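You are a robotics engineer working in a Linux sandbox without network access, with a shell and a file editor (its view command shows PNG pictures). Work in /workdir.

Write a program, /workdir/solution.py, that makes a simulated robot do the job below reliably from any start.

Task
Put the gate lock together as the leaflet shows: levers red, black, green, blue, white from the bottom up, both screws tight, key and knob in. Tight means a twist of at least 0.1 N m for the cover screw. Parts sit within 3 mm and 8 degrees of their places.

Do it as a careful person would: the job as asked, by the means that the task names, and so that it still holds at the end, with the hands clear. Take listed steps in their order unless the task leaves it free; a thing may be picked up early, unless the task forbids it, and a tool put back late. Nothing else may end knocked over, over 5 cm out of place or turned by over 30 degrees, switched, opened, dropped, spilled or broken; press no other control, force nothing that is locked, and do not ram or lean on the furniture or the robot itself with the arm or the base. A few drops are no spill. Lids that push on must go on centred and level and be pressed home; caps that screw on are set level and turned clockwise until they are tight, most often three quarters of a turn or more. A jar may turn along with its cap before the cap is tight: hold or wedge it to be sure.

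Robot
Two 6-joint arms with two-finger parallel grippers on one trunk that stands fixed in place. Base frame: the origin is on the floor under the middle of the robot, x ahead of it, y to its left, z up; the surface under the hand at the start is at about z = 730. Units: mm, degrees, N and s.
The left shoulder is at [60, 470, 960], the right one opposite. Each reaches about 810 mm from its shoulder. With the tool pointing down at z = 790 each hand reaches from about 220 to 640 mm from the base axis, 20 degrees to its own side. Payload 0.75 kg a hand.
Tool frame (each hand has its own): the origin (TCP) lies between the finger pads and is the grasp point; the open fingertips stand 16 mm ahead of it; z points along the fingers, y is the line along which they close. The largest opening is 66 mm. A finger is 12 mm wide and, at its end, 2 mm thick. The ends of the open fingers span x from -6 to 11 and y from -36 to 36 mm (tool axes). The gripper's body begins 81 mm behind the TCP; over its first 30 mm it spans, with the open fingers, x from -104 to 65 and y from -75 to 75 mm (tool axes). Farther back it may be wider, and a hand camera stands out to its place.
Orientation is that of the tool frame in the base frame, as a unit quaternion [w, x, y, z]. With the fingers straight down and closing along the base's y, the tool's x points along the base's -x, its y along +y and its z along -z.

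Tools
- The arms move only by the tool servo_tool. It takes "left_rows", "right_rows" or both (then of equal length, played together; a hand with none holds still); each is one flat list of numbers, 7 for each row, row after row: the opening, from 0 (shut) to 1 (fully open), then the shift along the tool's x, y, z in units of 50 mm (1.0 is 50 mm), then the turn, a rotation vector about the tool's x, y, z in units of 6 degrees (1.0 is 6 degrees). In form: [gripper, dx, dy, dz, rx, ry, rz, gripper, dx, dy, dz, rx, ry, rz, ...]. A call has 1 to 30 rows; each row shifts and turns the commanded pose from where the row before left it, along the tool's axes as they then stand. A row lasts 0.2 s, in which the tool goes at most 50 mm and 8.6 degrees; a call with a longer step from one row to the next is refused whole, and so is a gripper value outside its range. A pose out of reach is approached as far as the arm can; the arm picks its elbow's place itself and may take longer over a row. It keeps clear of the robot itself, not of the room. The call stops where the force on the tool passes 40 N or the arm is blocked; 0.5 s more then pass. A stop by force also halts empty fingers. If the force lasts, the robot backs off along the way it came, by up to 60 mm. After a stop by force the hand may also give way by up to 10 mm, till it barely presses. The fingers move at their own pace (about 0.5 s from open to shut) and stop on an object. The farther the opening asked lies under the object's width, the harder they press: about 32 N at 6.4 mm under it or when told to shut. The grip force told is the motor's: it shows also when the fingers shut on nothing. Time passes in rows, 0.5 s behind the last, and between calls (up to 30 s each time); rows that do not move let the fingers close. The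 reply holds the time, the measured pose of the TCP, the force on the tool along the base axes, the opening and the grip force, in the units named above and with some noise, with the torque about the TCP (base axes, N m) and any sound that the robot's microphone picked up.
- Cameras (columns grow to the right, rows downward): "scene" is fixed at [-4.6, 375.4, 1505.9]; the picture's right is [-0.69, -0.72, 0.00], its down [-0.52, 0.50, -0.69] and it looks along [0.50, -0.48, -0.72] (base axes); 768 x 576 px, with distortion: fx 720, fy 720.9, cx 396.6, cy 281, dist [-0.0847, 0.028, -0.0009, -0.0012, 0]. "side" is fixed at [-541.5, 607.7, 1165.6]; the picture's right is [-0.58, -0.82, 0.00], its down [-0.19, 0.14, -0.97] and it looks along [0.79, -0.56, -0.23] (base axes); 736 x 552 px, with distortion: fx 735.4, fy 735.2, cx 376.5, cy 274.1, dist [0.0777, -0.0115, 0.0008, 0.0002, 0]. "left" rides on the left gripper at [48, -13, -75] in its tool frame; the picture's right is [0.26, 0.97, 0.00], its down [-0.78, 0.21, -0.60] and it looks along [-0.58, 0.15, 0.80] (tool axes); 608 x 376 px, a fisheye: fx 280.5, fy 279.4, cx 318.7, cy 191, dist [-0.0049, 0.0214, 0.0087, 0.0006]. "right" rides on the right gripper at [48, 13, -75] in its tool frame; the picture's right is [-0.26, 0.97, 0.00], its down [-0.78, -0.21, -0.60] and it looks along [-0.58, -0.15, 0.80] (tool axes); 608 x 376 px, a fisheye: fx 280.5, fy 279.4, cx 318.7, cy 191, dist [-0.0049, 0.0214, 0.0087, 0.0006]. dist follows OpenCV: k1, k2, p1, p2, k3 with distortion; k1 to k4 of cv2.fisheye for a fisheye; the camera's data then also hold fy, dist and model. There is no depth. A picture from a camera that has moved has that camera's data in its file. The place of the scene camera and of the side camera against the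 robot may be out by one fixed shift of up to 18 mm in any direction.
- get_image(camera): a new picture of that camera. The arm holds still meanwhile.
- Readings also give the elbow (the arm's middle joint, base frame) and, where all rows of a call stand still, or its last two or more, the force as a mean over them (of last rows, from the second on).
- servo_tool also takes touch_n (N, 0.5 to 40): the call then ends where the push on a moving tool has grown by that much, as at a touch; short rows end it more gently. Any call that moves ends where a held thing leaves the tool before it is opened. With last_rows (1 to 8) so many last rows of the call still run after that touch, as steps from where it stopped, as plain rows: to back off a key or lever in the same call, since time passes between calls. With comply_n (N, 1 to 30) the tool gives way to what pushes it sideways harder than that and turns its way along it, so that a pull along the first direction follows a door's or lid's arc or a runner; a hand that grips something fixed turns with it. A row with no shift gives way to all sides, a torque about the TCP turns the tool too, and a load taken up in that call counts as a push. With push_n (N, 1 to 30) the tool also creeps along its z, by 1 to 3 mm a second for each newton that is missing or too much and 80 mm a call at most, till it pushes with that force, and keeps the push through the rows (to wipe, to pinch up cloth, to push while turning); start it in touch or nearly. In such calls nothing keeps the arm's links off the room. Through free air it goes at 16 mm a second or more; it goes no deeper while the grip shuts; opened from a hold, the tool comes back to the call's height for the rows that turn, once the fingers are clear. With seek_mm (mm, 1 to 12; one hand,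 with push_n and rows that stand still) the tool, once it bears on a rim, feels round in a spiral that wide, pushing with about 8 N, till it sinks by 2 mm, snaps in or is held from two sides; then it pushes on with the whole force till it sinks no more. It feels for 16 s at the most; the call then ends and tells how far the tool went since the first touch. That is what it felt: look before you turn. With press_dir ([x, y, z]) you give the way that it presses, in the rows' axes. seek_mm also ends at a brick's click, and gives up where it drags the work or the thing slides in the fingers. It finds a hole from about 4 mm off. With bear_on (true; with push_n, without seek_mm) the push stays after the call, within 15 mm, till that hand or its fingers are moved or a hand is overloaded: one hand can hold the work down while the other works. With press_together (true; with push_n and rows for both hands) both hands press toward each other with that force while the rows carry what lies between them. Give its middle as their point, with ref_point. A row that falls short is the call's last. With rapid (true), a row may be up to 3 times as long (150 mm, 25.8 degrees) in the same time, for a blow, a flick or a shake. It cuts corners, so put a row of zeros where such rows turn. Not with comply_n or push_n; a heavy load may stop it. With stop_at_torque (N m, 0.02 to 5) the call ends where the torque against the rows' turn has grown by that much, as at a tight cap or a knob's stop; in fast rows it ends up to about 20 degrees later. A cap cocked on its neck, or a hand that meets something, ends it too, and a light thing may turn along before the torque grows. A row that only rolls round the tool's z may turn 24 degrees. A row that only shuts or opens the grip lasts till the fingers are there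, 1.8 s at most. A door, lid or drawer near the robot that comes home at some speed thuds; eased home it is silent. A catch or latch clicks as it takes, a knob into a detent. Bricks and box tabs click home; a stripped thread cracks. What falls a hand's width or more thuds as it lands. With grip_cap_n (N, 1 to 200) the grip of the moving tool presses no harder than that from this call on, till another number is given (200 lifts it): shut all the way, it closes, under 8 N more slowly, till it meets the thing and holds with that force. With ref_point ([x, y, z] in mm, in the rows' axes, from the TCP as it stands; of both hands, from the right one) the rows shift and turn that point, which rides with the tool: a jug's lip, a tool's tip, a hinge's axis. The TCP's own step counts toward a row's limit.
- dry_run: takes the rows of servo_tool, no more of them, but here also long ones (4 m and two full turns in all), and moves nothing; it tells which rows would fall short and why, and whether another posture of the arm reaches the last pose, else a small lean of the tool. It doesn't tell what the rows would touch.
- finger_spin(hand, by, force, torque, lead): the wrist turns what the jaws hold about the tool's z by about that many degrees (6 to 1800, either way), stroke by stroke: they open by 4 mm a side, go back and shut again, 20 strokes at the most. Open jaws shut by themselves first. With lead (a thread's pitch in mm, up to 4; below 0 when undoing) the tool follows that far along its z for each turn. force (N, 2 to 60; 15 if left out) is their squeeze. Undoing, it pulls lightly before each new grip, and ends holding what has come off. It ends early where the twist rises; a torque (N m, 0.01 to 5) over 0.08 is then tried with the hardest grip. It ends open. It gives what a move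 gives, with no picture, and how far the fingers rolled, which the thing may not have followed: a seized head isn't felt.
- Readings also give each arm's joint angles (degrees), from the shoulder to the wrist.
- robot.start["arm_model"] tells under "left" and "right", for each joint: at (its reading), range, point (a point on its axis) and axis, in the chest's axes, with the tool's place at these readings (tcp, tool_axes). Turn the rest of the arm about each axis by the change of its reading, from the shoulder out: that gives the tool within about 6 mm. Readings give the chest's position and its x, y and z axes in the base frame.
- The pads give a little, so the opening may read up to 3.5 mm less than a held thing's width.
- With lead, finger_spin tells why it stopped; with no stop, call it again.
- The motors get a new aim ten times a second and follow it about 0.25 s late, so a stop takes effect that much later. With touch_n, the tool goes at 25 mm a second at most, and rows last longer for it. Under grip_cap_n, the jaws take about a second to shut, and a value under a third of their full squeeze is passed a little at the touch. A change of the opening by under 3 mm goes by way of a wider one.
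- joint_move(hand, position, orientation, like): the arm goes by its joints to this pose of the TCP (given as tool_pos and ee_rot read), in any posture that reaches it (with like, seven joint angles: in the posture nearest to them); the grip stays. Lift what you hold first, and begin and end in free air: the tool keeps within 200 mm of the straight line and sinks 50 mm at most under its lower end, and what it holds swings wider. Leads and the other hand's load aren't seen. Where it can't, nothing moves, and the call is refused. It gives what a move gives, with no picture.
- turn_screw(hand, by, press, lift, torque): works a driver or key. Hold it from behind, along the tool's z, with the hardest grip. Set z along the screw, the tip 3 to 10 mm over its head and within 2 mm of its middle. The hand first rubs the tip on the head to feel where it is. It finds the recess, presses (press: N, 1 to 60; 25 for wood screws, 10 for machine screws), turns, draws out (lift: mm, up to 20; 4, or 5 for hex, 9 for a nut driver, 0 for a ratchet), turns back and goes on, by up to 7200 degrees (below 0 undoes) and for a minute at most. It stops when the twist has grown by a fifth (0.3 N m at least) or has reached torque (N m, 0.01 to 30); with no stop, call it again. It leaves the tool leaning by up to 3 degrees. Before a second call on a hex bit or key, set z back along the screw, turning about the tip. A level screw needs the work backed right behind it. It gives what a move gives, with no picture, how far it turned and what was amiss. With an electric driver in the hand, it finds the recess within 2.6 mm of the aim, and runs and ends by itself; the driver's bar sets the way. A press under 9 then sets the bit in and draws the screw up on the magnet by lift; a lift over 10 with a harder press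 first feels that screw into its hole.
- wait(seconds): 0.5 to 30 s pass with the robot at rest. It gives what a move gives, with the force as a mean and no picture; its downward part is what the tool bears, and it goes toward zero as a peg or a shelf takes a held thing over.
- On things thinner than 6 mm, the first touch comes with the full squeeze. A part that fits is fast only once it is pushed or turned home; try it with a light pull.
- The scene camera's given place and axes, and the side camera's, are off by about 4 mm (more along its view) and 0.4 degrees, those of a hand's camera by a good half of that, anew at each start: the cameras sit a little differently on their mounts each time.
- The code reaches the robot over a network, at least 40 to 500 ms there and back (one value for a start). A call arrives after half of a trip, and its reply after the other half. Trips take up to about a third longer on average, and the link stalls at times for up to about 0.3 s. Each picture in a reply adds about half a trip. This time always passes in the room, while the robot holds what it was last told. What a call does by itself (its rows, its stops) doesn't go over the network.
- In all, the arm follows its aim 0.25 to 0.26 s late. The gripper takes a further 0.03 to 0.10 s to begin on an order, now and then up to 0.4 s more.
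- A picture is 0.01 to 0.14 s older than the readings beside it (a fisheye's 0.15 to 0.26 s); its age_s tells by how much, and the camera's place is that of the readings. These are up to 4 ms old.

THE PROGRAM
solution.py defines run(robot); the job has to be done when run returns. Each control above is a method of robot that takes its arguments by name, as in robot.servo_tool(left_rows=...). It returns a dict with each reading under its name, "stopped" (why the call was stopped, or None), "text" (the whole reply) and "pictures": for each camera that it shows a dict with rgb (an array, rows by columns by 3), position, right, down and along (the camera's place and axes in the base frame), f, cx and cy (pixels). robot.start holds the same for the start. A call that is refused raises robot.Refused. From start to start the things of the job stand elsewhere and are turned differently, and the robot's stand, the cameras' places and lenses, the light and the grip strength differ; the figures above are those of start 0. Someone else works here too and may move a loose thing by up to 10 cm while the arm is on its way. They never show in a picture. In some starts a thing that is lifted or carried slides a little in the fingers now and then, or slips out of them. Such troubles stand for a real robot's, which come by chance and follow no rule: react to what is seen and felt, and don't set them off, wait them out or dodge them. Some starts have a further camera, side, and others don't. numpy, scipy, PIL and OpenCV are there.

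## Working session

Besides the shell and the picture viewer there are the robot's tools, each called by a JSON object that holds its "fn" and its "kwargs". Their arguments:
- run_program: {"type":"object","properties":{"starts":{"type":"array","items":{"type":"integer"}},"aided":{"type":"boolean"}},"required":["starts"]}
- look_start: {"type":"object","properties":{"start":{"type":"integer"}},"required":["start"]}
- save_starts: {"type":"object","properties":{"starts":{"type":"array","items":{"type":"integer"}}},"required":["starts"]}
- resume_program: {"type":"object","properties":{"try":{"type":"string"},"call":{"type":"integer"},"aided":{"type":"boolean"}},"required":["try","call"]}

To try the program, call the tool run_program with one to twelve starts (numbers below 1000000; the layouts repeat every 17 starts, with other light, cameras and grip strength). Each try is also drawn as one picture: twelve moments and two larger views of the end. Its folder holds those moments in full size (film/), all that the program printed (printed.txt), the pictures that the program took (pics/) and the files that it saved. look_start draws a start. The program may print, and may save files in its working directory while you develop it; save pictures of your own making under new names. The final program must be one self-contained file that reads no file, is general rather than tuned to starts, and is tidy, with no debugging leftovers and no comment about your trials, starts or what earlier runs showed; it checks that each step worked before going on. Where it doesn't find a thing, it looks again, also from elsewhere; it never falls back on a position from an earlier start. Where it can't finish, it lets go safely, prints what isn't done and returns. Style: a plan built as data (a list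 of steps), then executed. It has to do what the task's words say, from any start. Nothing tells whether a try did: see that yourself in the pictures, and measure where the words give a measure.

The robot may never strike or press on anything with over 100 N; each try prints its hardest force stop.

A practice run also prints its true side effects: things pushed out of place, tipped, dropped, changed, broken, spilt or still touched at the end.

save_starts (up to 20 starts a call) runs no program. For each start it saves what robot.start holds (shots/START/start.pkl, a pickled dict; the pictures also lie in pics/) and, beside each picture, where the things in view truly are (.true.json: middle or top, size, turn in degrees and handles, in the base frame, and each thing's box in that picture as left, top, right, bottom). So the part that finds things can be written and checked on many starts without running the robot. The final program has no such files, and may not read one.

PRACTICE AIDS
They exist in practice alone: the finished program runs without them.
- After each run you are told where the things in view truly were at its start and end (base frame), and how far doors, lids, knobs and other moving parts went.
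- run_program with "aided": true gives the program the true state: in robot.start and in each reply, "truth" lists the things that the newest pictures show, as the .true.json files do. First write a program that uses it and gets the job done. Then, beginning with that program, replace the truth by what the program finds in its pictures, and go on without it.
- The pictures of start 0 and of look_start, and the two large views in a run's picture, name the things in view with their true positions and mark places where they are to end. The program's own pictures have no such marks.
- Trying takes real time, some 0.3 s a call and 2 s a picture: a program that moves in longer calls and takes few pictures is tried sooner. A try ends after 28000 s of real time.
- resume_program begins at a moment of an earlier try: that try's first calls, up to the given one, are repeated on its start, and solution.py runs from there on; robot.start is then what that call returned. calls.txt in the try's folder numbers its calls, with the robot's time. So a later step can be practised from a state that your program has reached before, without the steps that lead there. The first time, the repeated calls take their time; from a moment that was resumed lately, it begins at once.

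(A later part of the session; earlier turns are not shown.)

View /workdir/runs/065_start205/film.png

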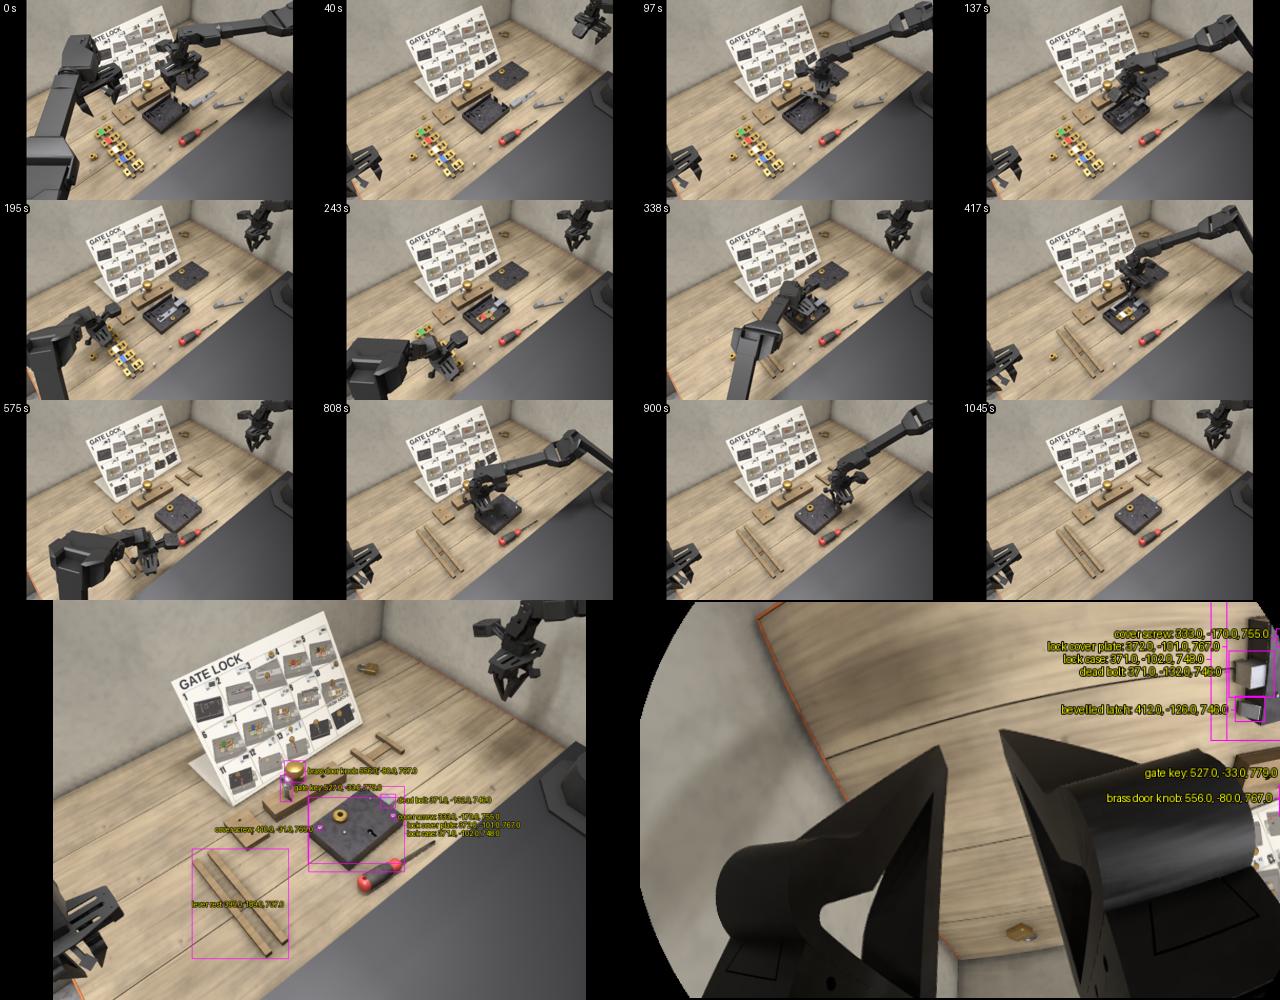

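View /workdir/runs/065_start204/film.png

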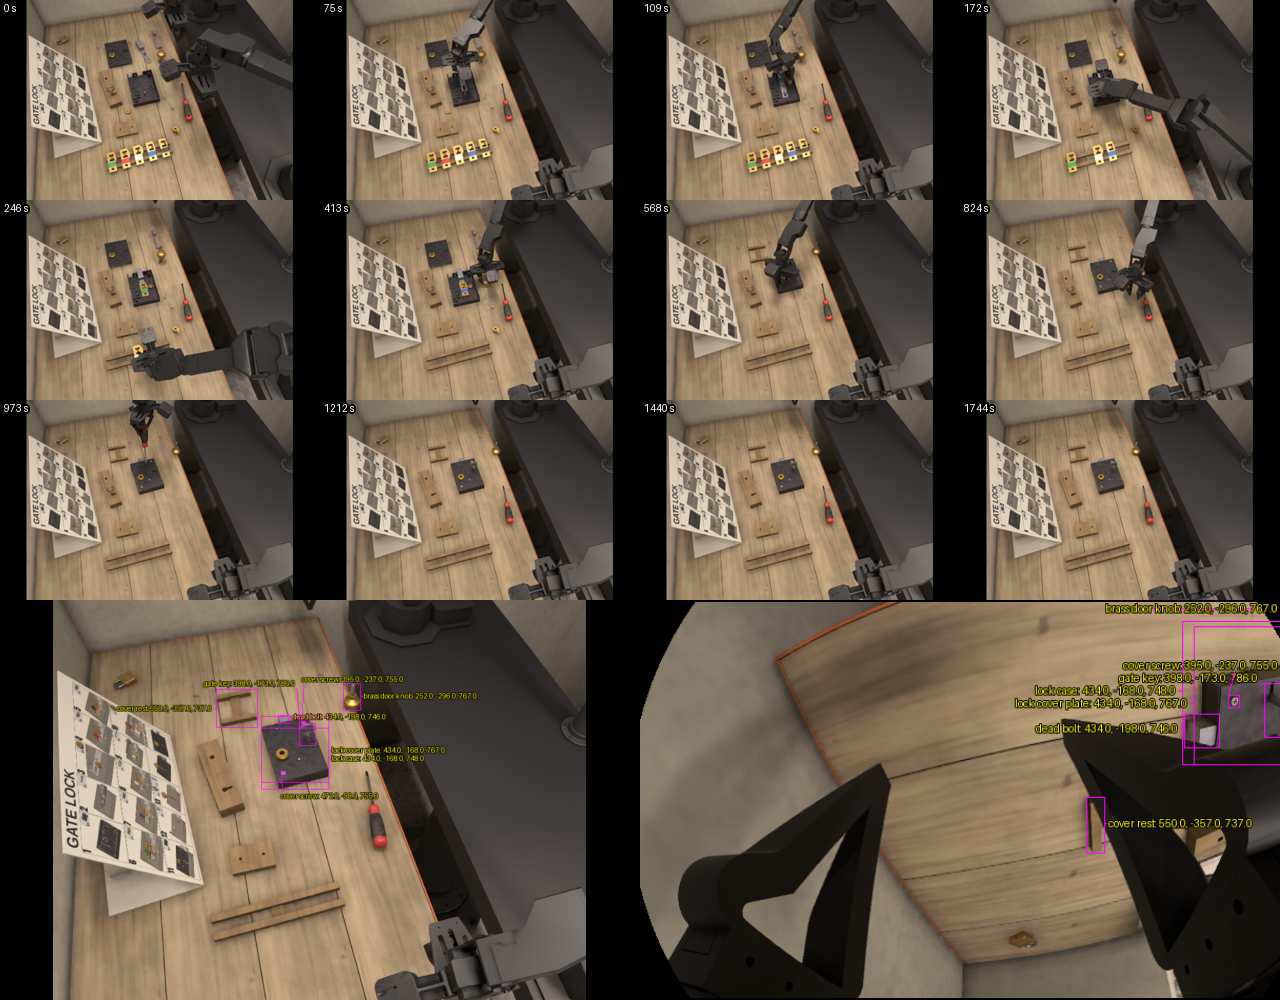

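View /workdir/runs/065_start200/film.png

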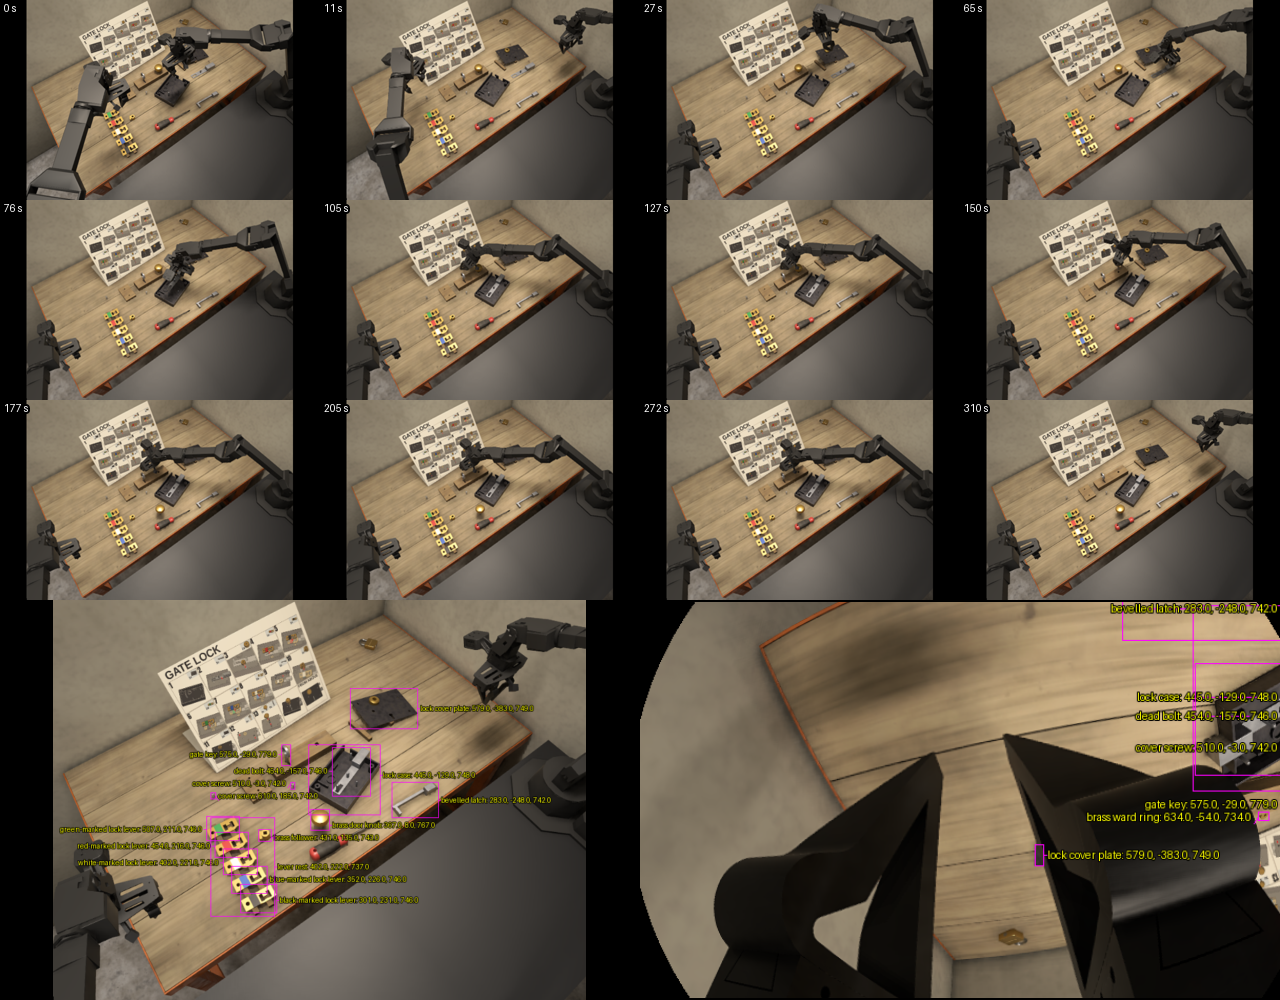

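```bash
cd /workdir; cat dev/util.py dev/t13.py; cat src/65_finding.py; grep -n "TRUNK" src/*; grep -n "class Survey" -A75 src/90_plan.py | grep -v '^\d*-$' | head -40; grep -n "class DrawNear" -A32 src/90_plan.py; ls runs/065_start205/pics | grep png | sort -n | head -14 | tr '\n' ' '; ls runs/065_start204/pics | grep png | sort -n | tr '\n' ' '; grep -l "pickle.dump" dev/*.py
```

```text
from lock import *
from data import *
import time
np.set_printoptions(precision=2,suppress=True,linewidth=200)
LV={'red':(5.9,-2),'black':(1.4,-7),'green':(4.4,-4),'blue':(2.8,-8),'white':(7.3,-3)}
LVS={c:lever(c,*p) for c,p in LV.items()}
def truth_poses(T):
    out={}
    M={'lock case':('case',CASE,(0,0)),'dead bolt':('bolt',BOLT,(0,0)),'bevelled latch':('latch',LATCH,(0,-6)),'brass ward ring':('ring',RING,(0,0)),
       'brass follower':('follower',FOLLOWER,(-2.7,0)),'lock cover plate':('cover',COVER,(0,0)),'gate key':('key',KEY,(0,0)),'brass door knob':('knob',KNOB,(0,0)),
       'cover screw':('screw1',SCREW,(0,0)),'cover screw2':('screw2',SCREW,(0,0))}
    for c in LV: M[c+'-marked lock lever']=(c,LVS[c],(27.5,-LV[c][0]/2))
    for k,(n,sh,o) in M.items():
        if k in T:
            t=T[k]; z=t['foot_top_z'][0] if n!='cover' else t['centre'][2]-7
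            out[n]=(sh,shift(*t['centre'][:2],z)@turn('z',t['yaw'])@shift(-o[0],-o[1]))
    return out
class Rb: pass
def load(s):
    d=survey(s); rb=Rb(); rb.start=d['start']; A={h:Arm(rb,h) for h in SHOULDERS}
    P=[]
    for e in [dict(hand=h,data=rb.start['pictures'][h],width=rb.start[h+'_width']) for h in A]+d['log']:
        a=A[e['hand']]; a.q=inverse(a.hand,a.camera_pose(e['data'])@inv(a.given_mount)); a.width=e['width']; P.append(Picture(a,e['data']))
    return A,P,truth(d)
def draw(pic,items,scale=1,crop=None,fingers=True):
    im=cv2.resize(pic.rgb,None,fx=scale,fy=scale,interpolation=cv2.INTER_CUBIC)
    for k,it in enumerate(items):
        sh,T=it[:2]; col=it[2] if len(it)>2 else (0,255,0)
        for u in pic.outline(sh,T,pic.fingers() if fingers else [])[1]:
            x,y=np.round((u+.5)*scale-.5).astype(int); im[y:y+1+(scale>2),x:x+1+(scale>2)]=col
    if crop is not None:
        c,r=crop; x,y=(np.array(c)*scale).astype(int); r=int(r*scale)
        im=cv2.copyMakeBorder(im,r,r,r,r,cv2.BORDER_CONSTANT); x=int(np.clip(x,0,im.shape[1]-2*r)); y=int(np.clip(y,0,im.shape[0]-2*r)); im=im[y:y+2*r,x:x+2*r]
    return im
def loadcal(s):
    A,P,T=load(s); C,L=pickle.load(open('/workdir/dev/cal.pkl','rb'))[s]; TP=truth_poses(T)
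    for h,a in A.items(): a.errors,a.mount=C[h]
    for p in P: p.update()
    a=np.array([TP[n][1][:2,3] for n in L]); b=np.array([L[n][:2,3] for n in L])
    ca,cb=a.mean(0),b.mean(0); H=(a-ca).T@(b-cb); th=np.degrees(np.arctan2(H[0,1]-H[1,0],H[0,0]+H[1,1]))
    G=shift(*cb)@turn('z',th)@shift(*-ca)
    TP={n:(sh,L[n] if n in L else G@T0) for n,(sh,T0) in TP.items()}
    return A,P,T,TP,G
from t1 import *
import pickle
rows=[]
for run,k,name,call,last in eval(sys.argv[1]):
    m=load_ck(run,k); sc=m.HANDS.scene; t=sc.things[name]; m.dbg=print; m.STATE['log']=True
    t.put(m.shift(*last)@m.frame(t.pose[:3,:3])); t.lose(); P=pics(m,run,call); t0=time.process_time()
    r=sc.find(t,P,lambda pose:t.distance(pose,t.lost_at)<170,True); print(run,name,r,time.process_time()-t0,flush=True)
    rows.append(draw(m,P,t.shape,[t.pose] if r else []))
    if r:
        pl=m.Planner(sc); t.grasps=t.grasps+t.spare_grasps; h=pl.holds(t,t.pose); print('holds',[(a.hand[0],round(g.width),round(c)) for (a,g),(c,_) in h.items()][:5])
cv2.imwrite('/workdir/'+sys.argv[2],np.vstack(rows)[...,::-1])


# ---------------------------------------------------------------- finding things by their colours

CELL = 2
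MAP_CORNER, MAP_SIZE = np.array([160, -720]), np.array([304, 592])


def colours(picture):
    """Logarithms of the brightness, and of red and blue against green."""
    red, green, blue = cv2.split(np.log(cv2.GaussianBlur(picture.rgb.astype(np.float32), (0, 0), 0.6) + 4))
    return cv2.merge([green, red - green, blue - green])


def table_colour(pictures):
    """The commonest colour in the middle of the table."""
    points = np.array(list(itertools.product(range(260, 640, 10), range(-520, 330, 10), [TABLE])))
    found = []
    for picture in pictures:
        pixels = picture.project(points)
        pixels = pixels[picture.inside(pixels) & ~picture.hidden(points, picture.fingers())].astype(int)
        found.append(colours(picture)[pixels[:, 1], pixels[:, 0]])
    return np.median(np.concatenate(found), 0)


def materials(picture):
    """How much each pixel looks like each material, from 0 to 255."""
    light, red, blue = cv2.split(colours(picture) - picture.arm.table_colour)
    grey = rescale(blue, 0.06, 0.13) * rescale(blue, 0.5, 0.38) * rescale(red, -0.4, -0.3) * rescale(red, 0.3, 0.15)
    glare = rescale(picture.rgb.min(2).astype(np.float32), 190, 230)
    maps = {
        "anything": np.ones_like(light),
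        "table": rescale(np.hypot(red, blue), 0.09, 0.05),
        "wood": rescale(np.hypot(red - 0.08, blue + 0.09), 0.09, 0.05),
        "ground": rescale(np.hypot(red - 0.03, (blue + 0.03) / 1.2), 0.14, 0.09) * (1 - glare),
        "dark": grey * rescale(light, 0.5, 0.1),
        "steel": np.maximum(grey * rescale(light, -1.3, -0.8), glare),
        "brass": np.maximum(rescale(blue, -0.15, -0.27) * rescale(red, 0.4, 0.3), 0.7 * glare),
        "red": rescale(red, 0.2, 0.35),
        "plastic": rescale(red, 0.2, 0.35),
        "shank": rescale(light, 0, -0.3),
        "green": rescale(red, -0.28, -0.42) * rescale(blue, 0.2, 0.05),
        "blue": rescale(blue, 0.33, 0.45),
        "white": np.maximum(grey, glare) * rescale(light, 0.1, 0.3),
        "black": grey * rescale(light, 0.2, 0)}
    return {name: (255 * value).astype(np.uint8) for name, value in maps.items()}


def clear_pixels(picture, solids):
    """The pixels that show neither the lens's rim nor one of the solids."""
    height, width = picture.rgb.shape[:2]
    clear = picture.inside(np.mgrid[:width, :height].T).astype(np.uint8, order="C")
    for shape, pose in solids:
        for rings, _ in shape.pieces:
            corners = rings.reshape(-1, 3)
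            points = apply(pose, (corners[:, None] + corners[::len(corners) // 8 + 1]).reshape(-1, 3) / 2)
            points = np.r_[points, apply(pose, corners)]
            points = points[unit(points - picture.eye) @ picture.pose[:3, 2] > 0.1]
            if len(points):
                cv2.fillConvexPoly(clear, cv2.convexHull(picture.project(points).round().astype(np.int32)), 0)
    return cv2.erode(clear, np.ones((5, 5)))


def probes(thing, rest):
    """For each material, points on top of a resting thing; and points around it, where the ground should show."""
    half, middle = int(thing.shape.radius) + 12, apply(rest, thing.shape.middle) * (1, 1, 0)
    pieces = sorted(((points - middle, kind) for points, kind in thing.pieces(rest)),
                    key=lambda piece: piece[0][:, 2].max())
    top = np.zeros((2 * half, 2 * half), np.uint8)
    for number, (points, _) in enumerate(pieces, 1):
        cv2.fillConvexPoly(top, cv2.convexHull((points[:, 1::-1] + half).round().astype(np.int32)), number)
    heights = np.array([0] + [points[:, 2].max() - 0.15 * np.ptp(points[:, 2]) for points, _ in pieces])[top]
    ground = "table" if pieces[0][1] == "wood" else "ground"
    kinds = np.array([ground] + [kind for _, kind in pieces])[top]
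    heights[top == 0] = np.median(heights[top > 0])
    near = cv2.distanceTransform((top == 0).astype(np.uint8), cv2.DIST_L2, 3) < 8
    random, groups = np.random.default_rng(0), {}
    for kind in sorted(set(kinds.flat) - {"hole", "pit"}):
        margin = 7 if kind == ground else 3
        cells = np.argwhere(cv2.erode((kinds == kind).astype(np.uint8), np.ones((margin, margin))) * near)
        cells = random.permutation(cells)[:36]
        if len(cells):
            groups[kind] = np.c_[cells - half, heights[tuple(cells.T)]]
    return groups, middle


class TopView:
    """Pictures laid together as seen from above, on planes at any height; the solids are left out."""

    def __init__(self, pictures, solids):
        self.views, self.sums = [], {}
        for picture in pictures:
            picture.materials = picture.materials or materials(picture)
            self.views.append((picture, clear_pixels(picture, solids + picture.fingers())))

    def sum(self, material, height):
        if (material, height) not in self.sums:
            cells = np.mgrid[:MAP_SIZE[0]:8, :MAP_SIZE[1]:8].transpose(1, 2, 0) + 3.5
            points = np.insert(MAP_CORNER + CELL * cells, 2, TABLE + height, axis=2)
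            total, size = 0, tuple(MAP_SIZE[::-1])
            for picture, clear in self.views:
                steepness = np.maximum(-unit(points - picture.eye)[..., 2], 0).astype(np.float32)
                total = total + (sample(picture.materials[material] * clear, cv2.resize(picture.project(points), size))
                                 * cv2.resize(steepness**4 / 255, size))
            self.sums[material, height] = total
        return self.sums[material, height]

    def share(self, material, height, unseen=0.0):
        return (self.sum(material, height) + 0.03 * unseen) / (self.sum("anything", height) + 0.03)

    def match(self, thing, rest, yaws):
        """For each yaw, a map of how well the colours agree with the thing's middle lying in each cell."""
        groups, middle = probes(thing, rest)
        pad, (rows, columns) = int(1.5 * thing.shape.radius + 18) // CELL + 1, MAP_SIZE
        layer = functools.cache(lambda kind, height: np.pad(self.share(kind, height, 0.3), pad))
        for yaw in yaws:
            agreement = 1
            for kind, points in groups.items():
                total = np.zeros(MAP_SIZE, np.float32)
                for i, j, height in np.round(apply(turn("z", yaw), points) / (CELL, CELL, 4)).astype(int):
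                    total += layer(kind, 4 * height)[pad + i:pad + i + rows, pad + j:pad + j + columns]
                agreement = agreement * total / len(points)
            yield turn("z", yaw) @ shift(*-middle) @ rest, agreement ** (1 / len(groups))

    def proposals(self, thing):
        """Poses where the colours agree with a thing, each with its agreement, the best first."""
        found, step = [], yaw_step(thing.shape)
        for rest in thing.rests:
            span = 360 / len(thing.turns) if rest[2, 2] > 0.9 else 360
            for pose, agreement in self.match(thing, rest, np.arange(0, span, step)):
                peaks = np.argwhere((agreement > 0.35) & (agreement == cv2.dilate(agreement, np.ones((9, 9)))))
                found += [(agreement[i, j], shift(*MAP_CORNER + (CELL * i, CELL * j), TABLE) @ pose) for i, j in peaks]
        return sorted(found, key=lambda proposal: -proposal[0])


def yaw_step(shape):
    return np.clip(600 / shape.radius, 5, 15)


def footprints(solids):
    cells = np.zeros(MAP_SIZE, np.uint8)
    for shape, pose in solids:
        corners = np.round((apply(pose, shape.corners)[:, :2] - MAP_CORNER) / CELL).astype(np.int32)
        cv2.fillConvexPoly(cells, cv2.convexHull(corners[:, ::-1].copy()), 1)
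    return cells > 0


def gaps(taken):
    """A map of the distance to the nearest taken cell."""
    return CELL * (cv2.distanceTransform((~taken).astype(np.uint8), cv2.DIST_L2, 3).clip(0, 500) - 0.5)


def look_up(cells, points):
    i, j = (np.clip((points[..., k] - MAP_CORNER[k]) / CELL + 0.5, 0, MAP_SIZE[k] - 1).astype(int) for k in (0, 1))
    return cells[i, j]


class Clutter:
    """Where the table is bare, and what else stands on it: low wooden stands, and higher things such as tools."""
    middle, radius = np.zeros(3), math.inf

    def __init__(self, pictures, solids):
        view = TopView(pictures, solids)
        bare = cv2.medianBlur(np.minimum(view.share("table", 0), view.share("table", 12)), 3) > 0.5
        other = (view.sum("anything", 12) > 0.05) & ~bare & (gaps(footprints(solids)) > 8)
        wooden = cv2.medianBlur(view.share("ground", 12), 5) > 0.5
        _, regions = cv2.connectedComponents(cv2.morphologyEx(other.astype(np.uint8), cv2.MORPH_OPEN, np.ones((2, 2))))
        beyond = np.isin(regions, np.r_[0, regions[0], regions[-1], regions[:, 0], regions[:, -1]])
        self.gaps = {height: gaps(~beyond & cells) for height, cells in ((14, wooden), (32, ~wooden))}
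        standing = footprints([(shape, pose) for shape, pose in solids if abs(pose[2, 3] - TABLE) < 2])
        self.bare = bare | (gaps(standing) < 12) & ~other

    def clear(self, point, radius):
        """Take back what was seen around a place; in a nook it is only shade."""
        near = radius - np.linalg.norm(MAP_CORNER + CELL * np.indices(MAP_SIZE).transpose(1, 2, 0) - point[:2], axis=2)
        self.gaps = {height: np.maximum(cells, near) for height, cells in self.gaps.items()}

    def distance(self, points):
        return np.min([np.maximum(look_up(cells, points), points[:, 2] - TABLE - height)
                       for height, cells in self.gaps.items()], 0)


def height_map(solids, clutter):
    """How high everything stands over the table."""
    heights = np.where(clutter.gaps[14] < 0, 14, 0).astype(np.float32)
    pieces = [apply(pose, rings.reshape(-1, 3)) for shape, pose in solids for rings, kind in shape.pieces
              if kind not in ("hole", "pit")]
    for points in sorted(pieces, key=lambda points: points[:, 2].max()):
        cells = np.round((points[:, :2] - MAP_CORNER) / CELL).astype(np.int32)
        cv2.fillConvexPoly(heights, cv2.convexHull(cells[:, ::-1].copy()), points[:, 2].max() - TABLE)
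    return heights


class Tumble:
    """Finds a thing that may have fallen: lets it topple in many ways, and keeps those that fit the pictures.

    Poses are arrays of rotations and of places of the centre of mass.
    """

    def __init__(self, thing, pictures, solids, clutter):
        self.thing, self.heights, self.random = thing, height_map(solids, clutter), np.random.default_rng(0)
        self.last_seen, shape, self.views = apply(thing.lost_at, thing.centre), thing.shape, []
        self.index = self.random.permutation(len(shape.points))[:140]
        self.edges = shape.points[self.index] - thing.centre
        corners = shape.corners[ConvexHull(shape.corners).vertices]
        self.feet = np.r_[self.edges[:70], self.random.permutation(corners)[:30] - thing.centre]
        self.insides = {}
        for points, kind in thing.pieces(shift(*np.negative(thing.centre))):
            if kind not in ("hole", "pit"):
                some = self.random.permutation(0.6 * points + 0.4 * points.mean(0))[:8]
                self.insides[kind] = np.r_[self.insides.get(kind, some[:0]), some]
        view = TopView(pictures, solids)
        self.changed = np.argwhere((view.share("ground", 4, 1) < 0.6) & clutter.bare) * CELL + MAP_CORNER
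        for picture, beside in view.views:
            clear = clear_pixels(picture, picture.fingers() + [solid for solid in solids if solid[0].radius < 25])
            unexplained = np.ones_like(clear)
            for solid in solids:
                for pixel in picture.outline(*solid, [])[1]:
                    cv2.circle(unexplained, tuple(pixel.round().astype(int)), 3, 0, -1)
            self.views.append((picture, clear, clear * unexplained, clear * (0.7 + 0.3 * beside)))

    def nearness(self, places):
        return 1 / (1 + (np.linalg.norm(places[:, :2] - self.last_seen[:2], axis=1) / 200) ** 2)

    def topple(self, rotations, places, steps):
        """Tip each pose over its first point of contact by so many degrees, step by step, and set it down."""
        for degrees in (*steps, 0):
            feet = self.feet @ rotations.transpose(0, 2, 1)
            needed = look_up(self.heights, feet + places[:, None]) - feet[..., 2]
            contact = feet[np.arange(len(feet)), needed.argmax(1)]
            rotations = Rotation.from_rotvec(unit(np.cross(contact, UP)) * math.radians(degrees)).as_matrix() @ rotations
        return rotations, np.c_[places[:, :2], TABLE + needed.max(1)]

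    def shake(self, rotations, places, spread):
        """Thirty poses around each; those on flat ground come to rest again."""
        noise = self.random.normal(size=(len(places) * 30, 6)) * spread * (np.arange(len(places) * 30) % 30 > 0)[:, None]
        spins = Rotation.from_rotvec(noise[:, 3:] / self.thing.shape.radius * 1.5).as_matrix()
        rotations, places = spins @ rotations.repeat(30, 0), places.repeat(30, 0) + noise[:, :3] * (1, 1, 0.6)
        flat = np.ptp(look_up(self.heights, self.feet @ rotations.transpose(0, 2, 1) + places[:, None]), axis=1) < 1
        if flat.any():
            rotations[flat], places[flat] = self.topple(rotations[flat], places[flat], (5, 4, 3, 2, 1, 0.5))
        return rotations, places

    def rate(self, rotations, places, level):
        """How well each pose's edges show, and how well its colours do."""
        def spots(points):
            return picture.project(points @ rotations.transpose(0, 2, 1) + places[:, None])

        def cells(pixels):
            return tuple(np.clip(pixels[..., k] + 0.5, 0, clear.shape[1 - k] - 1).astype(int) for k in (1, 0))

        shape, index = self.thing.shape, self.index
        support, length, colours_seen = 0, 10, {kind: np.array([[0.0], [1.0]]) for kind in self.insides}
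        for picture, clear, unexplained, telling in self.views:
            sight = unit(np.einsum("nji,nj->ni", rotations, picture.eye - places))
            a, b = (sight @ normals[index].T for normals in shape.sides)
            pixels = spots(self.edges)
            along = spots(self.edges + shape.tangents[index]) - pixels
            direction = np.round(np.arctan2(-along[..., 0], along[..., 1]) * 12 / np.pi).astype(int) % 12
            at = cells(pixels)
            seen = unexplained[at] * np.where(shape.sharp[index], (a > 0) | (b > 0), a * b < 0)
            support += (picture.edge_response(level)[(direction, *at)] * seen).sum(1) / 255
            length += seen.sum(1)
            for kind, points in self.insides.items():
                at = cells(spots(points))
                colours_seen[kind] = colours_seen[kind] + [(picture.materials[kind][at] * telling[at]).sum(1) / 255,
                                                           clear[at].sum(1)]
        return support / length, np.mean([right / seen for right, seen in colours_seen.values()], 0)

    def best(self, rotations, places, level, groups):
        """The best pose in each of so many groups, the best of all first."""
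        rates = np.concatenate([np.prod(self.rate(rotations[k:k + 1000], places[k:k + 1000], level), 0)
                                for k in range(0, len(places), 1000)])
        possible = self.thing.flips | (rotations[:, 2, 2] > -0.5)
        rates = (rates * self.nearness(places) * possible).reshape(groups, -1)
        chosen = (np.arange(groups) * rates.shape[1] + rates.argmax(1))[np.argsort(-rates.max(1))]
        return rotations[chosen], places[chosen]

    def throw(self, count):
        """Resting poses around where it was last seen or where the table has changed; half are turned as it was."""
        spin = self.random.normal(size=(count, 3)) * self.random.choice((1, 3), (count, 1)) * np.radians((8, 8, 15))
        rotations = Rotation.from_rotvec(spin).as_matrix() @ self.thing.lost_at[:3, :3]
        rotations[::2] = Rotation.from_quat(self.random.normal(size=(count // 2, 4))).as_matrix()
        places = self.last_seen + self.random.normal(size=(count, 3)) * self.random.choice((15, 35, 60), (count, 1))
        if len(self.changed):
            chances = self.nearness(self.changed) ** 6
            places[:count // 3, :2] = self.random.choice(self.changed, count // 3, p=chances / chances.sum())
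        return self.topple(rotations, places, (20, 16, 12, 9, 7, 5, 4, 3, 2, 1.5, 1))

    def proposals(self):
        """Poses, each with the agreement of its colours, the best first."""
        rotations, places = map(np.concatenate, zip(*(self.throw(2000) for _ in range(20))))
        rotations, places = self.best(rotations, places, 0, 4000)
        for count, level, spread in ((300, 0, 4), (200, 0, 3), (120, 0, 2), (80, 1, 2), (50, 1, 1.2), (30, 1, 0.8)):
            shaken = self.shake(rotations[:count], places[:count], spread * min(1, self.thing.shape.radius / 35))
            rotations, places = self.best(*shaken, level, count)
        return [(agreement, frame(rotation, place) @ shift(*np.negative(self.thing.centre)))
                for agreement, rotation, place in zip(self.rate(rotations, places, 1)[1], rotations, places)]
src/25_models.py:65:TRUNK = Shape([(box(-100, 183, -650, 650, 600, 836), "dark")], 200)
src/70_scene.py:26:        return self.solids(*left_out) + [(shape, frame()) for shape in (TRUNK, self.clutter) if shape]
6:class Survey:
7-    """Look over the table, calibrate the cameras and the arms, and find the things."""
8-
9-    def __str__(self):
10-        return "find the parts"
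11-
12-    def run(self, hands):
13-        pictures = [arm.first_picture for arm in hands.scene.arms]
14-        for arm in hands.scene.arms:
15-            pictures += hands.overview(arm)
16-            own = [picture for picture in pictures if picture.arm is arm]
17-            seat_camera(arm, own)
18-            for picture in own:
19-                picture.update()
20-            arm.table_colour = table_colour(own)
21-        hands.scene.find_all(pictures)
22-
23-
24-@dataclass
25-class Insert:
26-    """Set a part into its seat, given in the axes of the case or the cover."""
27-    part: str
28-    base: str
29-    seat: np.ndarray
30-    entry: float                # how far above the seat it first meets what guides it
31-    drop: float = 0.0           # how far above the seat it is let go
32-    loose: float = 2.2          # how far it may stop short of that
33-    square: float = 0.0         # how far above the seat it meets a square hole
34-    slant: float = 0.0          # how far along x it keeps off for each mm of height, to pass another part
35-
36-    def __str__(self):
37-        return f"put the {self.part} in"
38-
39-    def run(self, hands):
40-        base, thing = hands.locate(self.base), hands.scene.things[self.part]
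41-        before = base.pose
42-        move = hands.fetch(self.part, raised(before @ self.seat, self.drop))
43-        arm, seat = move.arm, inv(before) @ raised(move.goal, -self.drop)
44-
45-        def hand_at(height):
168:class DrawNear:
169-    """Slide the case a little toward a shoulder, so that a hand can stand upright over each screw."""
170-    holes: tuple
171-    limit: float = 100
172-
173-    def __str__(self):
174-        return "draw the case nearer"
175-
176-    def run(self, hands):
177-        case, cover, _ = map(hands.locate, ("case", "cover", "screwdriver"))
178-        carrier = min(SHOULDERS, key=lambda hand: reach(hand, cover.pose[:3, 3]))
179-
180-        hand = hands.planner.driver_arm().hand
181-
182-        def cost(step):
183-            holes = apply(case.pose, [(x, y, 0) for x, y in self.holes]) + step
184-            return (max(560, *(reach(hand, hole) for hole in holes))
185-                    + max(550, reach(carrier, apply(case.pose, (-18, 32, 0)) + step)))
186-
187-        step = hands.planner.slide(case, cost, self.limit)
188-        if cost(np.zeros(3)) - cost(step) > 8 and hands.slide(case, step):
189-            case.landmark = Landmark(level(case.pose, TABLE))
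190-
191-
192-@dataclass
193-class RunDown:
194-    """Turn a screw down to its seat with the fingertips."""
195-    part: str
196-    hole: tuple
197-    THREAD, STROKE, OPEN = 2160, 315, 21
198-
199-    def __str__(self):
200-        return f"run the {self.part} down"
000_left.png 000_right.png 000_scene.png 000_side.png 004_left.png 006_left.png 009_left.png 011_left.png 015_right.png 018_right.png 021_right.png 023_right.png 026_right.png 029_right.png 000_left.png 000_right.png 000_scene.png 000_side.png 003_left.png 006_left.png 008_left.png 011_left.png 015_right.png 017_right.png 020_right.png 022_right.png 025_right.png 028_right.png 036_right.png 038_right.png 041_right.png 057_right.png 060_right.png 063_right.png 066_right.png 073_right.png 075_right.png 078_right.png 088_right.png 092_left.png 101_left.png 104_left.png 106_left.png 119_left.png 122_left.png 132_left.png 134_left.png 136_left.png 149_left.png 152_left.png 160_left.png 163_left.png 174_right.png 184_right.png 186_right.png 188_right.png 199_right.png 202_left.png 211_left.png 213_left.png 215_left.png 226_left.png 228_left.png 237_left.png 243_left.png 245_left.png 248_left.png 251_left.png 256_left.png 258_left.png 260_left.png 263_left.png 270_left.png 273_left.png 276_right.png 278_right.png 280_right.png 288_right.png 298_right.png 308_right.png 310_right.png 312_right.png 324_right.png 327_right.png 334_right.png 336_right.png 338_right.png 348_right.png 354_right.png 357_right.png 359_right.png 361_right.png 369_right.png 371_right.png 374_right.png 381_right.png 383_right.png 392_right.png 395_right.png 403_right.png 405_right.png 408_right.png 419_right.png 422_right.png 424_right.png 430_right.png 432_right.png 434_right.png 446_right.png 448_right.png 450_right.png 456_right.png 458_right.png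 460_right.png 474_right.png 476_right.png 486_right.png 497_right.png 507_right.png 519_right.png 530_right.png 541_right.png 555_right.png 565_right.png 576_right.png 586_right.png 596_right.png 608_right.png 618_right.png 631_right.png 638_right.png 641_right.png 643_left.png 645_left.png 647_left.png 652_left.png 657_left.png 659_right.png 661_right.png 663_right.png 668_right.png 672_right.png 675_left.png 680_right.png 681_left.png 690_right.png 693_right.png 696_left.png 701_right.png 702_left.png 716_right.png 721_right.png 724_left.png 729_right.png 730_left.png 735_right.png 736_left.png 750_right.png 765_right.png 768_left.png 770_left.png 772_left.png 775_right.png 782_right.png 784_right.png 786_right.png 800_right.png 802_right.png 806_right.png 808_right.png 810_right.png 812_right.png 817_right.png 819_right.png 821_right.png 825_left.png 827_left.png 829_left.png 831_left.png 834_right.png 836_right.png 838_right.png 840_right.png 842_right.png 846_left.png 848_left.png 850_left.png 853_right.png 858_right.png 860_right.png 862_right.png 865_left.png 867_left.png 869_left.png 871_left.png 875_right.png 877_right.png 879_right.png 881_right.png 883_right.png 886_left.png 888_left.png 890_left.png 893_right.png 899_right.png 901_right.png 903_right.png 906_left.png 908_left.png 910_left.png 912_left.png 915_right.png 917_right.png 919_right.png 921_right.png 923_right.png 927_left.png 929_left.png 931_left.png 934_right.png 936_right.png 938_right.png 940_right.png 942_right.png 944_right.png 947_left.png 949_left.png 951_left.png 954_right.png 956_right.png 958_right.png 960_right.png 962_right.png 967_right.png 969_right.png 971_right.png 973_right.png 978_right.png 980_right.png 982_right.png 984_right.png 989_right.png 991_right.png 993_right.png 997_left.png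 999_left.png 1001_left.png 1003_left.png 1006_right.png 1008_right.png 1010_right.png 1012_right.png 1014_right.png 1017_left.png 1019_left.png 1021_left.png 1024_right.png 1026_right.png 1029_right.png 1031_right.png 1033_right.png 1035_right.png 1038_left.png 1040_left.png 1042_left.png 1045_right.png 1047_right.png 1049_right.png 1051_right.png 1053_right.png dev/b1.py
dev/d1.py
dev/ex.py
dev/g4.py
dev/harness.py
dev/l1.py
dev/sc1.py
dev/t4.py
dev/x10.py
dev/x11.py
dev/x14.py
dev/x2.pygrep: warning: stray \ before d
```

```bash
cd /workdir; cat dev/t1.py | head -30; sed -n 1,75p src/50_arm.py; grep -n "class Picture" -A28 src/30_vision.py; cat runs/065_start205/pics/004_left.json; python3 - <<'E'
import cv2,numpy as np
R='/workdir/runs/065_start204/pics/'
n=[802,806,808,810,812,817,819,821,834,836,838,853]
ims=[cv2.putText(cv2.resize(cv2.imread(R+f'{k}_right.png'),(456,282)),str(k),(5,20),0,.7,(0,255,0),2) for k in n]
cv2.imwrite('/workdir/m1.png',np.vstack([np.hstack(ims[i:i+3]) for i in range(0,12,3)]))
E
grep -h "^.*knob" runs/065_start204/printed.txt | head -3
```

```text
import sys,json,glob,time,cv2,numpy as np
from ck import load_ck
def pics(m,run,ids):
    d=glob.glob(f'/workdir/runs/{run}*')[0]; out=[]
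    calls=[int(l.split()[0]) for l in open(d+'/calls.txt') if 'get_image' in l]
    files=sorted((f for f in glob.glob(d+'/pics/*.json') if '/000_' not in f),key=lambda f:int(f.split('/')[-1].split('_')[0]))
    for i in [c for c in calls if c>ids][:3]:
        f=files[calls.index(i)]; data=json.load(open(f)); data['rgb']=cv2.imread(f[:-4]+'png')[...,::-1].copy()
        for k in('position','right','down','along','dist'): data[k]=np.array(data[k])
        a=m.HANDS.arms[f.split('_')[-1][:-5]]; a.q=m.inverse(a.hand,a.camera_pose(data)@m.inv(a.given_mount)); a.width=66
        out.append(m.Picture(a,data))
    return out
def draw(m,P,shape,poses):
    ims=[]
    for p in P:
        im=p.rgb.copy()
        for T,col in zip(poses,((0,255,0),(255,0,0),(0,0,255))):
            for u in p.outline(shape,T,p.fingers())[1]: im[int(u[1]+.5),int(u[0]+.5)]=col
        ims.append(im)
    return np.hstack(ims)
if __name__=='__main__':
    rows=[]
    import pickle
    for run,k,name,call in [('061_start86',1,'bolt',35),('061_start90',1,'bolt',47),('061_start90',11,'cover',366),('061_start92',11,'cover',322)]:
        m=load_ck(run,k); sc=m.HANDS.scene; t=sc.things[name]
        C=[c for c in pickle.load(open(f'/workdir/runs/{run}/calls.pkl','rb')) if c['call']==call][0]
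        L=[e for e in pickle.load(open(f'/workdir/runs/{run}/fits.pkl','rb')) if e['call']<call-1 and e['name']==name.upper()][-1]
        last=C['pose']@m.inv(L['tool'])@L['fit']
        t.lose(); t.lost_at=last; P=pics(m,run,call); t0=time.process_time()
        T=m.Tumble(t,P,sc.solids(),sc.clutter); pr=T.proposals()


# ---------------------------------------------------------------- the arms

OPENING = 66.0
FINGERTIP = shift(3.8, 0, 16)      # the middle of the fingers' end edges, in the tool's axes
PADS = np.array([3.8, 0, 4])       # where the pads meet the screwdriver's handle
LIFTING_LIMIT = 1.58        # under a greater load the shoulder can hold and lower, but not lift
STILL = np.array([0.04, 0.03, 0.06, 0.06, 0.03, 0.1])      # smaller turns of the joints aren't attempted
# Unknown errors of an arm: joint zeros, give under load, the hand's seat and the shoulder's place.
ERROR_SIGMA = np.r_[1.5, 1.5, 1.5, 3, 3, 3, 0.01, 0.6, 0.6, 1, 1, 0.01, 0.4, 0.4, 0.4, 0.2, 0.2, 0.2, 2, 2, 3]


NO_PAYLOAD = 0.0, (0, 0, 0)


def joint_twists(hand, q, payload=NO_PAYLOAD):
    """The twist that a degree of each joint gives (6 x 6, base axes), and the load that each bears.

    The payload is a mass in kg and its place in the tool's axes.
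    """
    frames = joint_frames(hand, q)
    axes = np.array([f[:3, k] for f, k in zip(frames, JOINT_AXES)])
    places = np.array([f[:3, 3] for f in frames[:6]])
    masses = ((1, 0.35, places[2]), (3, 0.35, places[4]), (5, 0.8, apply(frames[6], (0, 0, -120))),
              (5, payload[0], apply(frames[6], payload[1])))
    levers = sum(mass * (np.arange(6) <= last)[:, None] * (place - places) for last, mass, place in masses)
    load = (levers[:, 0] * axes[:, 1] - levers[:, 1] * axes[:, 0]) / 600
    return np.r_[np.radians(np.cross(places, axes)).T, axes.T], load


class Lag:
    """A Kalman filter for how far the soft joints trail their aim.

    Its state: each joint's friction and sag, and the twist by which the robot's own aim lies off ours.
    """
    FRICTION = np.array([0.15, 0.21, 0.15, 0.11, 0.18, 0.1])
    LOADED_FRICTION = np.array([0.0, 0.57, 0.45, 0.4, 0.45, 0.0])
    SAG = np.array([0.0, 1.25, 0.7, 1.0, 1.0, 0.0])
    JITTER = np.repeat([0.35, 0.12], 3)

    def __init__(self, hand):
        self.hand, self.payload = hand, NO_PAYLOAD
        self.state = np.r_[np.ones(6), -self.SAG, np.zeros(6)]
        self.covariance = np.diag(np.repeat([0.15, 0.15, 0], 6) ** 2)

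    def terms(self, q, direction):
        twists, load = joint_twists(self.hand, q, self.payload)
        friction = direction * (self.FRICTION + self.LOADED_FRICTION * np.abs(load))
        steady = np.linalg.solve(twists.T @ twists + 1e-3 * np.eye(6), twists.T)
        return np.c_[np.diag(friction), np.diag(load), steady]

    def predict(self, q, direction):
        return np.clip(self.terms(q, direction) @ self.state, -5, 5)

    def take_up(self, payload):
        self.covariance[:12, :12] += np.eye(12) * (0.15 * (payload[0] - self.payload[0])) ** 2
        self.payload = payload

    def lose_aim(self, q):
        """The robot's aim is only known to within the joints' friction."""
        spread = joint_twists(self.hand, q)[0] * (0.15, 0.4, 0.3, 0.1, 0.15, 0.1)
        self.covariance[12:], self.covariance[:, 12:] = 0, 0
        self.covariance[12:, 12:] = spread @ spread.T

    def wander(self, pose, sigma):
        spread = adjoint(pose) * sigma
        self.covariance[12:, 12:] += spread @ spread.T

    def learn(self, q, direction, lag):
        """From the joints that were meant to move. Returns the twist by which our aim is to be set right."""
        terms, lag = self.terms(q, direction)[direction != 0], lag[direction != 0]
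        jitter = terms[:, 12:] @ adjoint(forward(self.hand, q)) * self.JITTER
        spread = self.covariance @ terms.T
        gain = spread @ np.linalg.inv(terms @ spread + jitter @ jitter.T + 0.03**2 * np.eye(len(terms)))
13:class Picture:
14-    """A fisheye picture from a hand, with the arm's state when it was taken."""
15-
16-    def __init__(self, arm, data):
17-        self.arm, self.q, self.width = arm, arm.q.copy(), arm.width
18-        self.data, self.rgb = data, data["rgb"]
19-        self.focal, self.centre = np.array([data["f"], data["fy"]]), np.array([data["cx"], data["cy"]])
20-        self.distortion = data["dist"]
21-        self.image = cv2.GaussianBlur(np.sqrt(self.rgb.astype(np.float32) + 6) * 16, (0, 0), 0.6)
22-        self.responses = self.materials = None
23-        self.update()
24-
25-    def update(self):
26-        """Take over the arm's newest calibration."""
27-        self.tool = self.arm.true_pose(self.q)
28-        self.pose = self.tool @ self.arm.mount
29-        self.eye = self.pose[:3, 3]
30-
31-    def project(self, points):
32-        local = (points - self.eye) @ self.pose[:3, :3]
33-        radius = np.hypot(local[..., 0], local[..., 1]) + 1e-9
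34-        theta = np.arctan2(radius, local[..., 2])
35-        t, (k1, k2, k3, k4) = theta * theta, self.distortion
36-        scale = theta * (1 + t * (k1 + t * (k2 + t * (k3 + t * k4)))) / radius
37-        return local[..., :2] * scale[..., None] * self.focal + self.centre
38-
39-    def rays(self, pixels):
40-        flat = (pixels - self.centre) / self.focal
41-        radius = np.linalg.norm(flat, axis=-1) + 1e-9
{"position": [373.7, 87.9, 1048.7], "right": [-0.2476, 0.9671, 0.0588], "down": [0.9003, 0.2072, 0.3827], "along": [0.3579, 0.1476, -0.922], "f": 280.5, "cx": 318.7, "cy": 191.0, "fy": 279.4, "dist": [-0.0049, 0.0214, 0.0087, 0.0006], "model": "fisheye", "age_s": 0.231}put the knob in: the knob isn't where it was
put the knob in: the knob isn't where it was
put the knob in: the knob isn't where it was
```

View /workdir/m1.png

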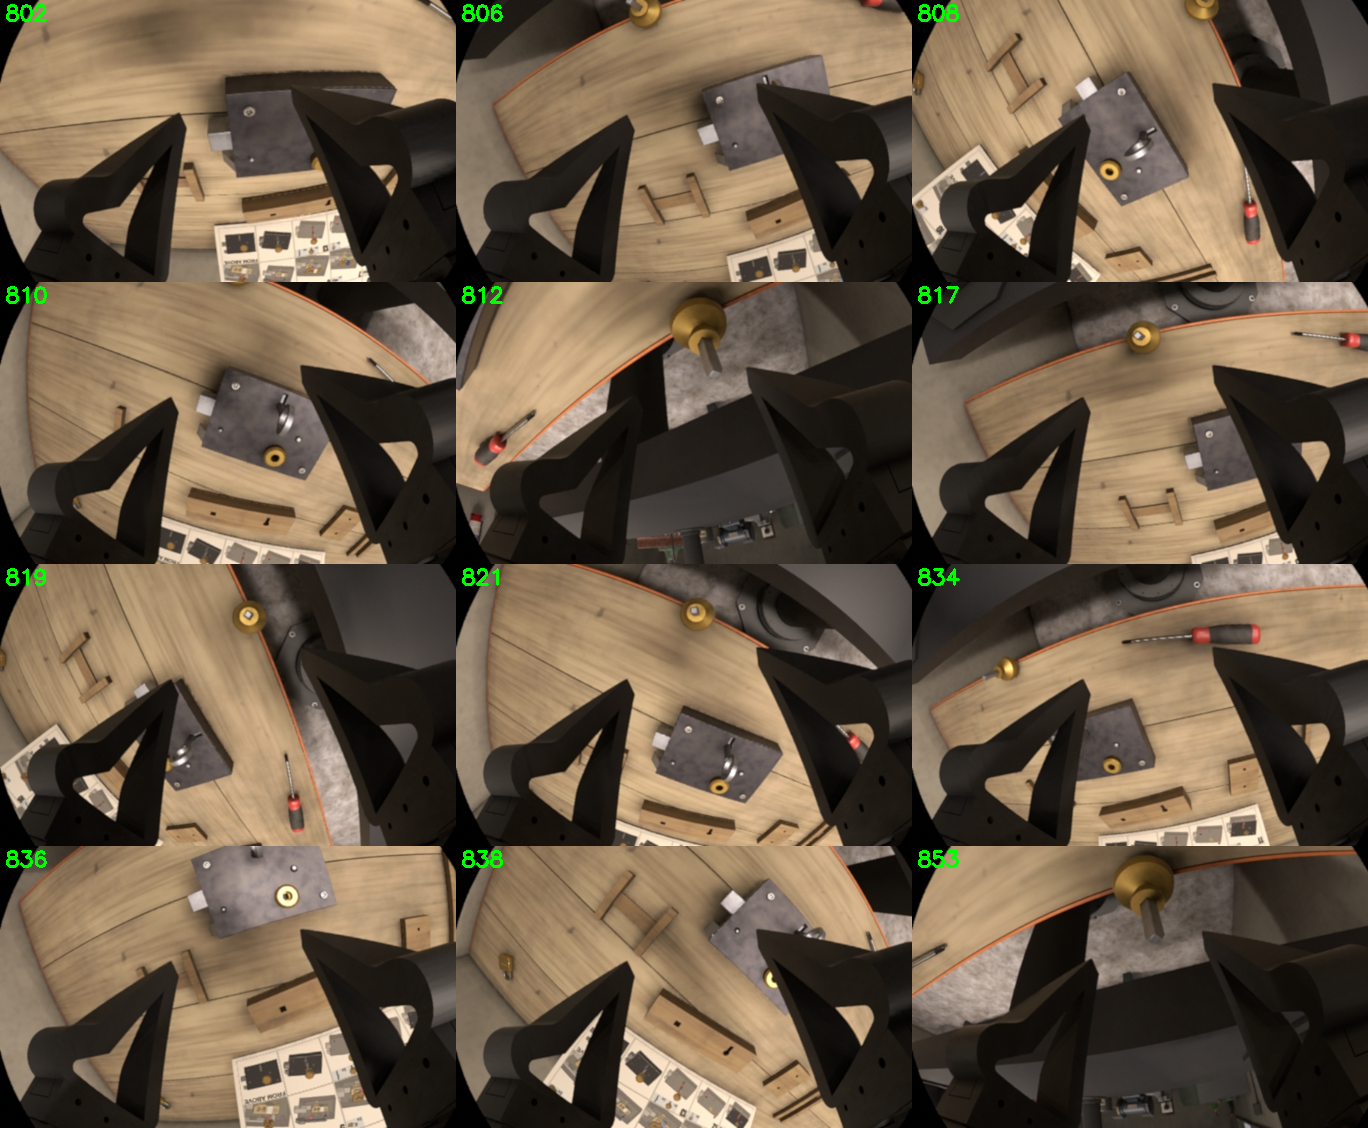

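{"fn": "save_starts", "kwargs": {"starts": [205,200]}}

```text
shots/205: start.pkl, pics/000_scene.true.json, pics/000_right.true.json, pics/000_left.true.json, pics/000_side.true.json
shots/200: start.pkl, pics/000_scene.true.json, pics/000_right.true.json, pics/000_left.true.json, pics/000_side.true.json
```

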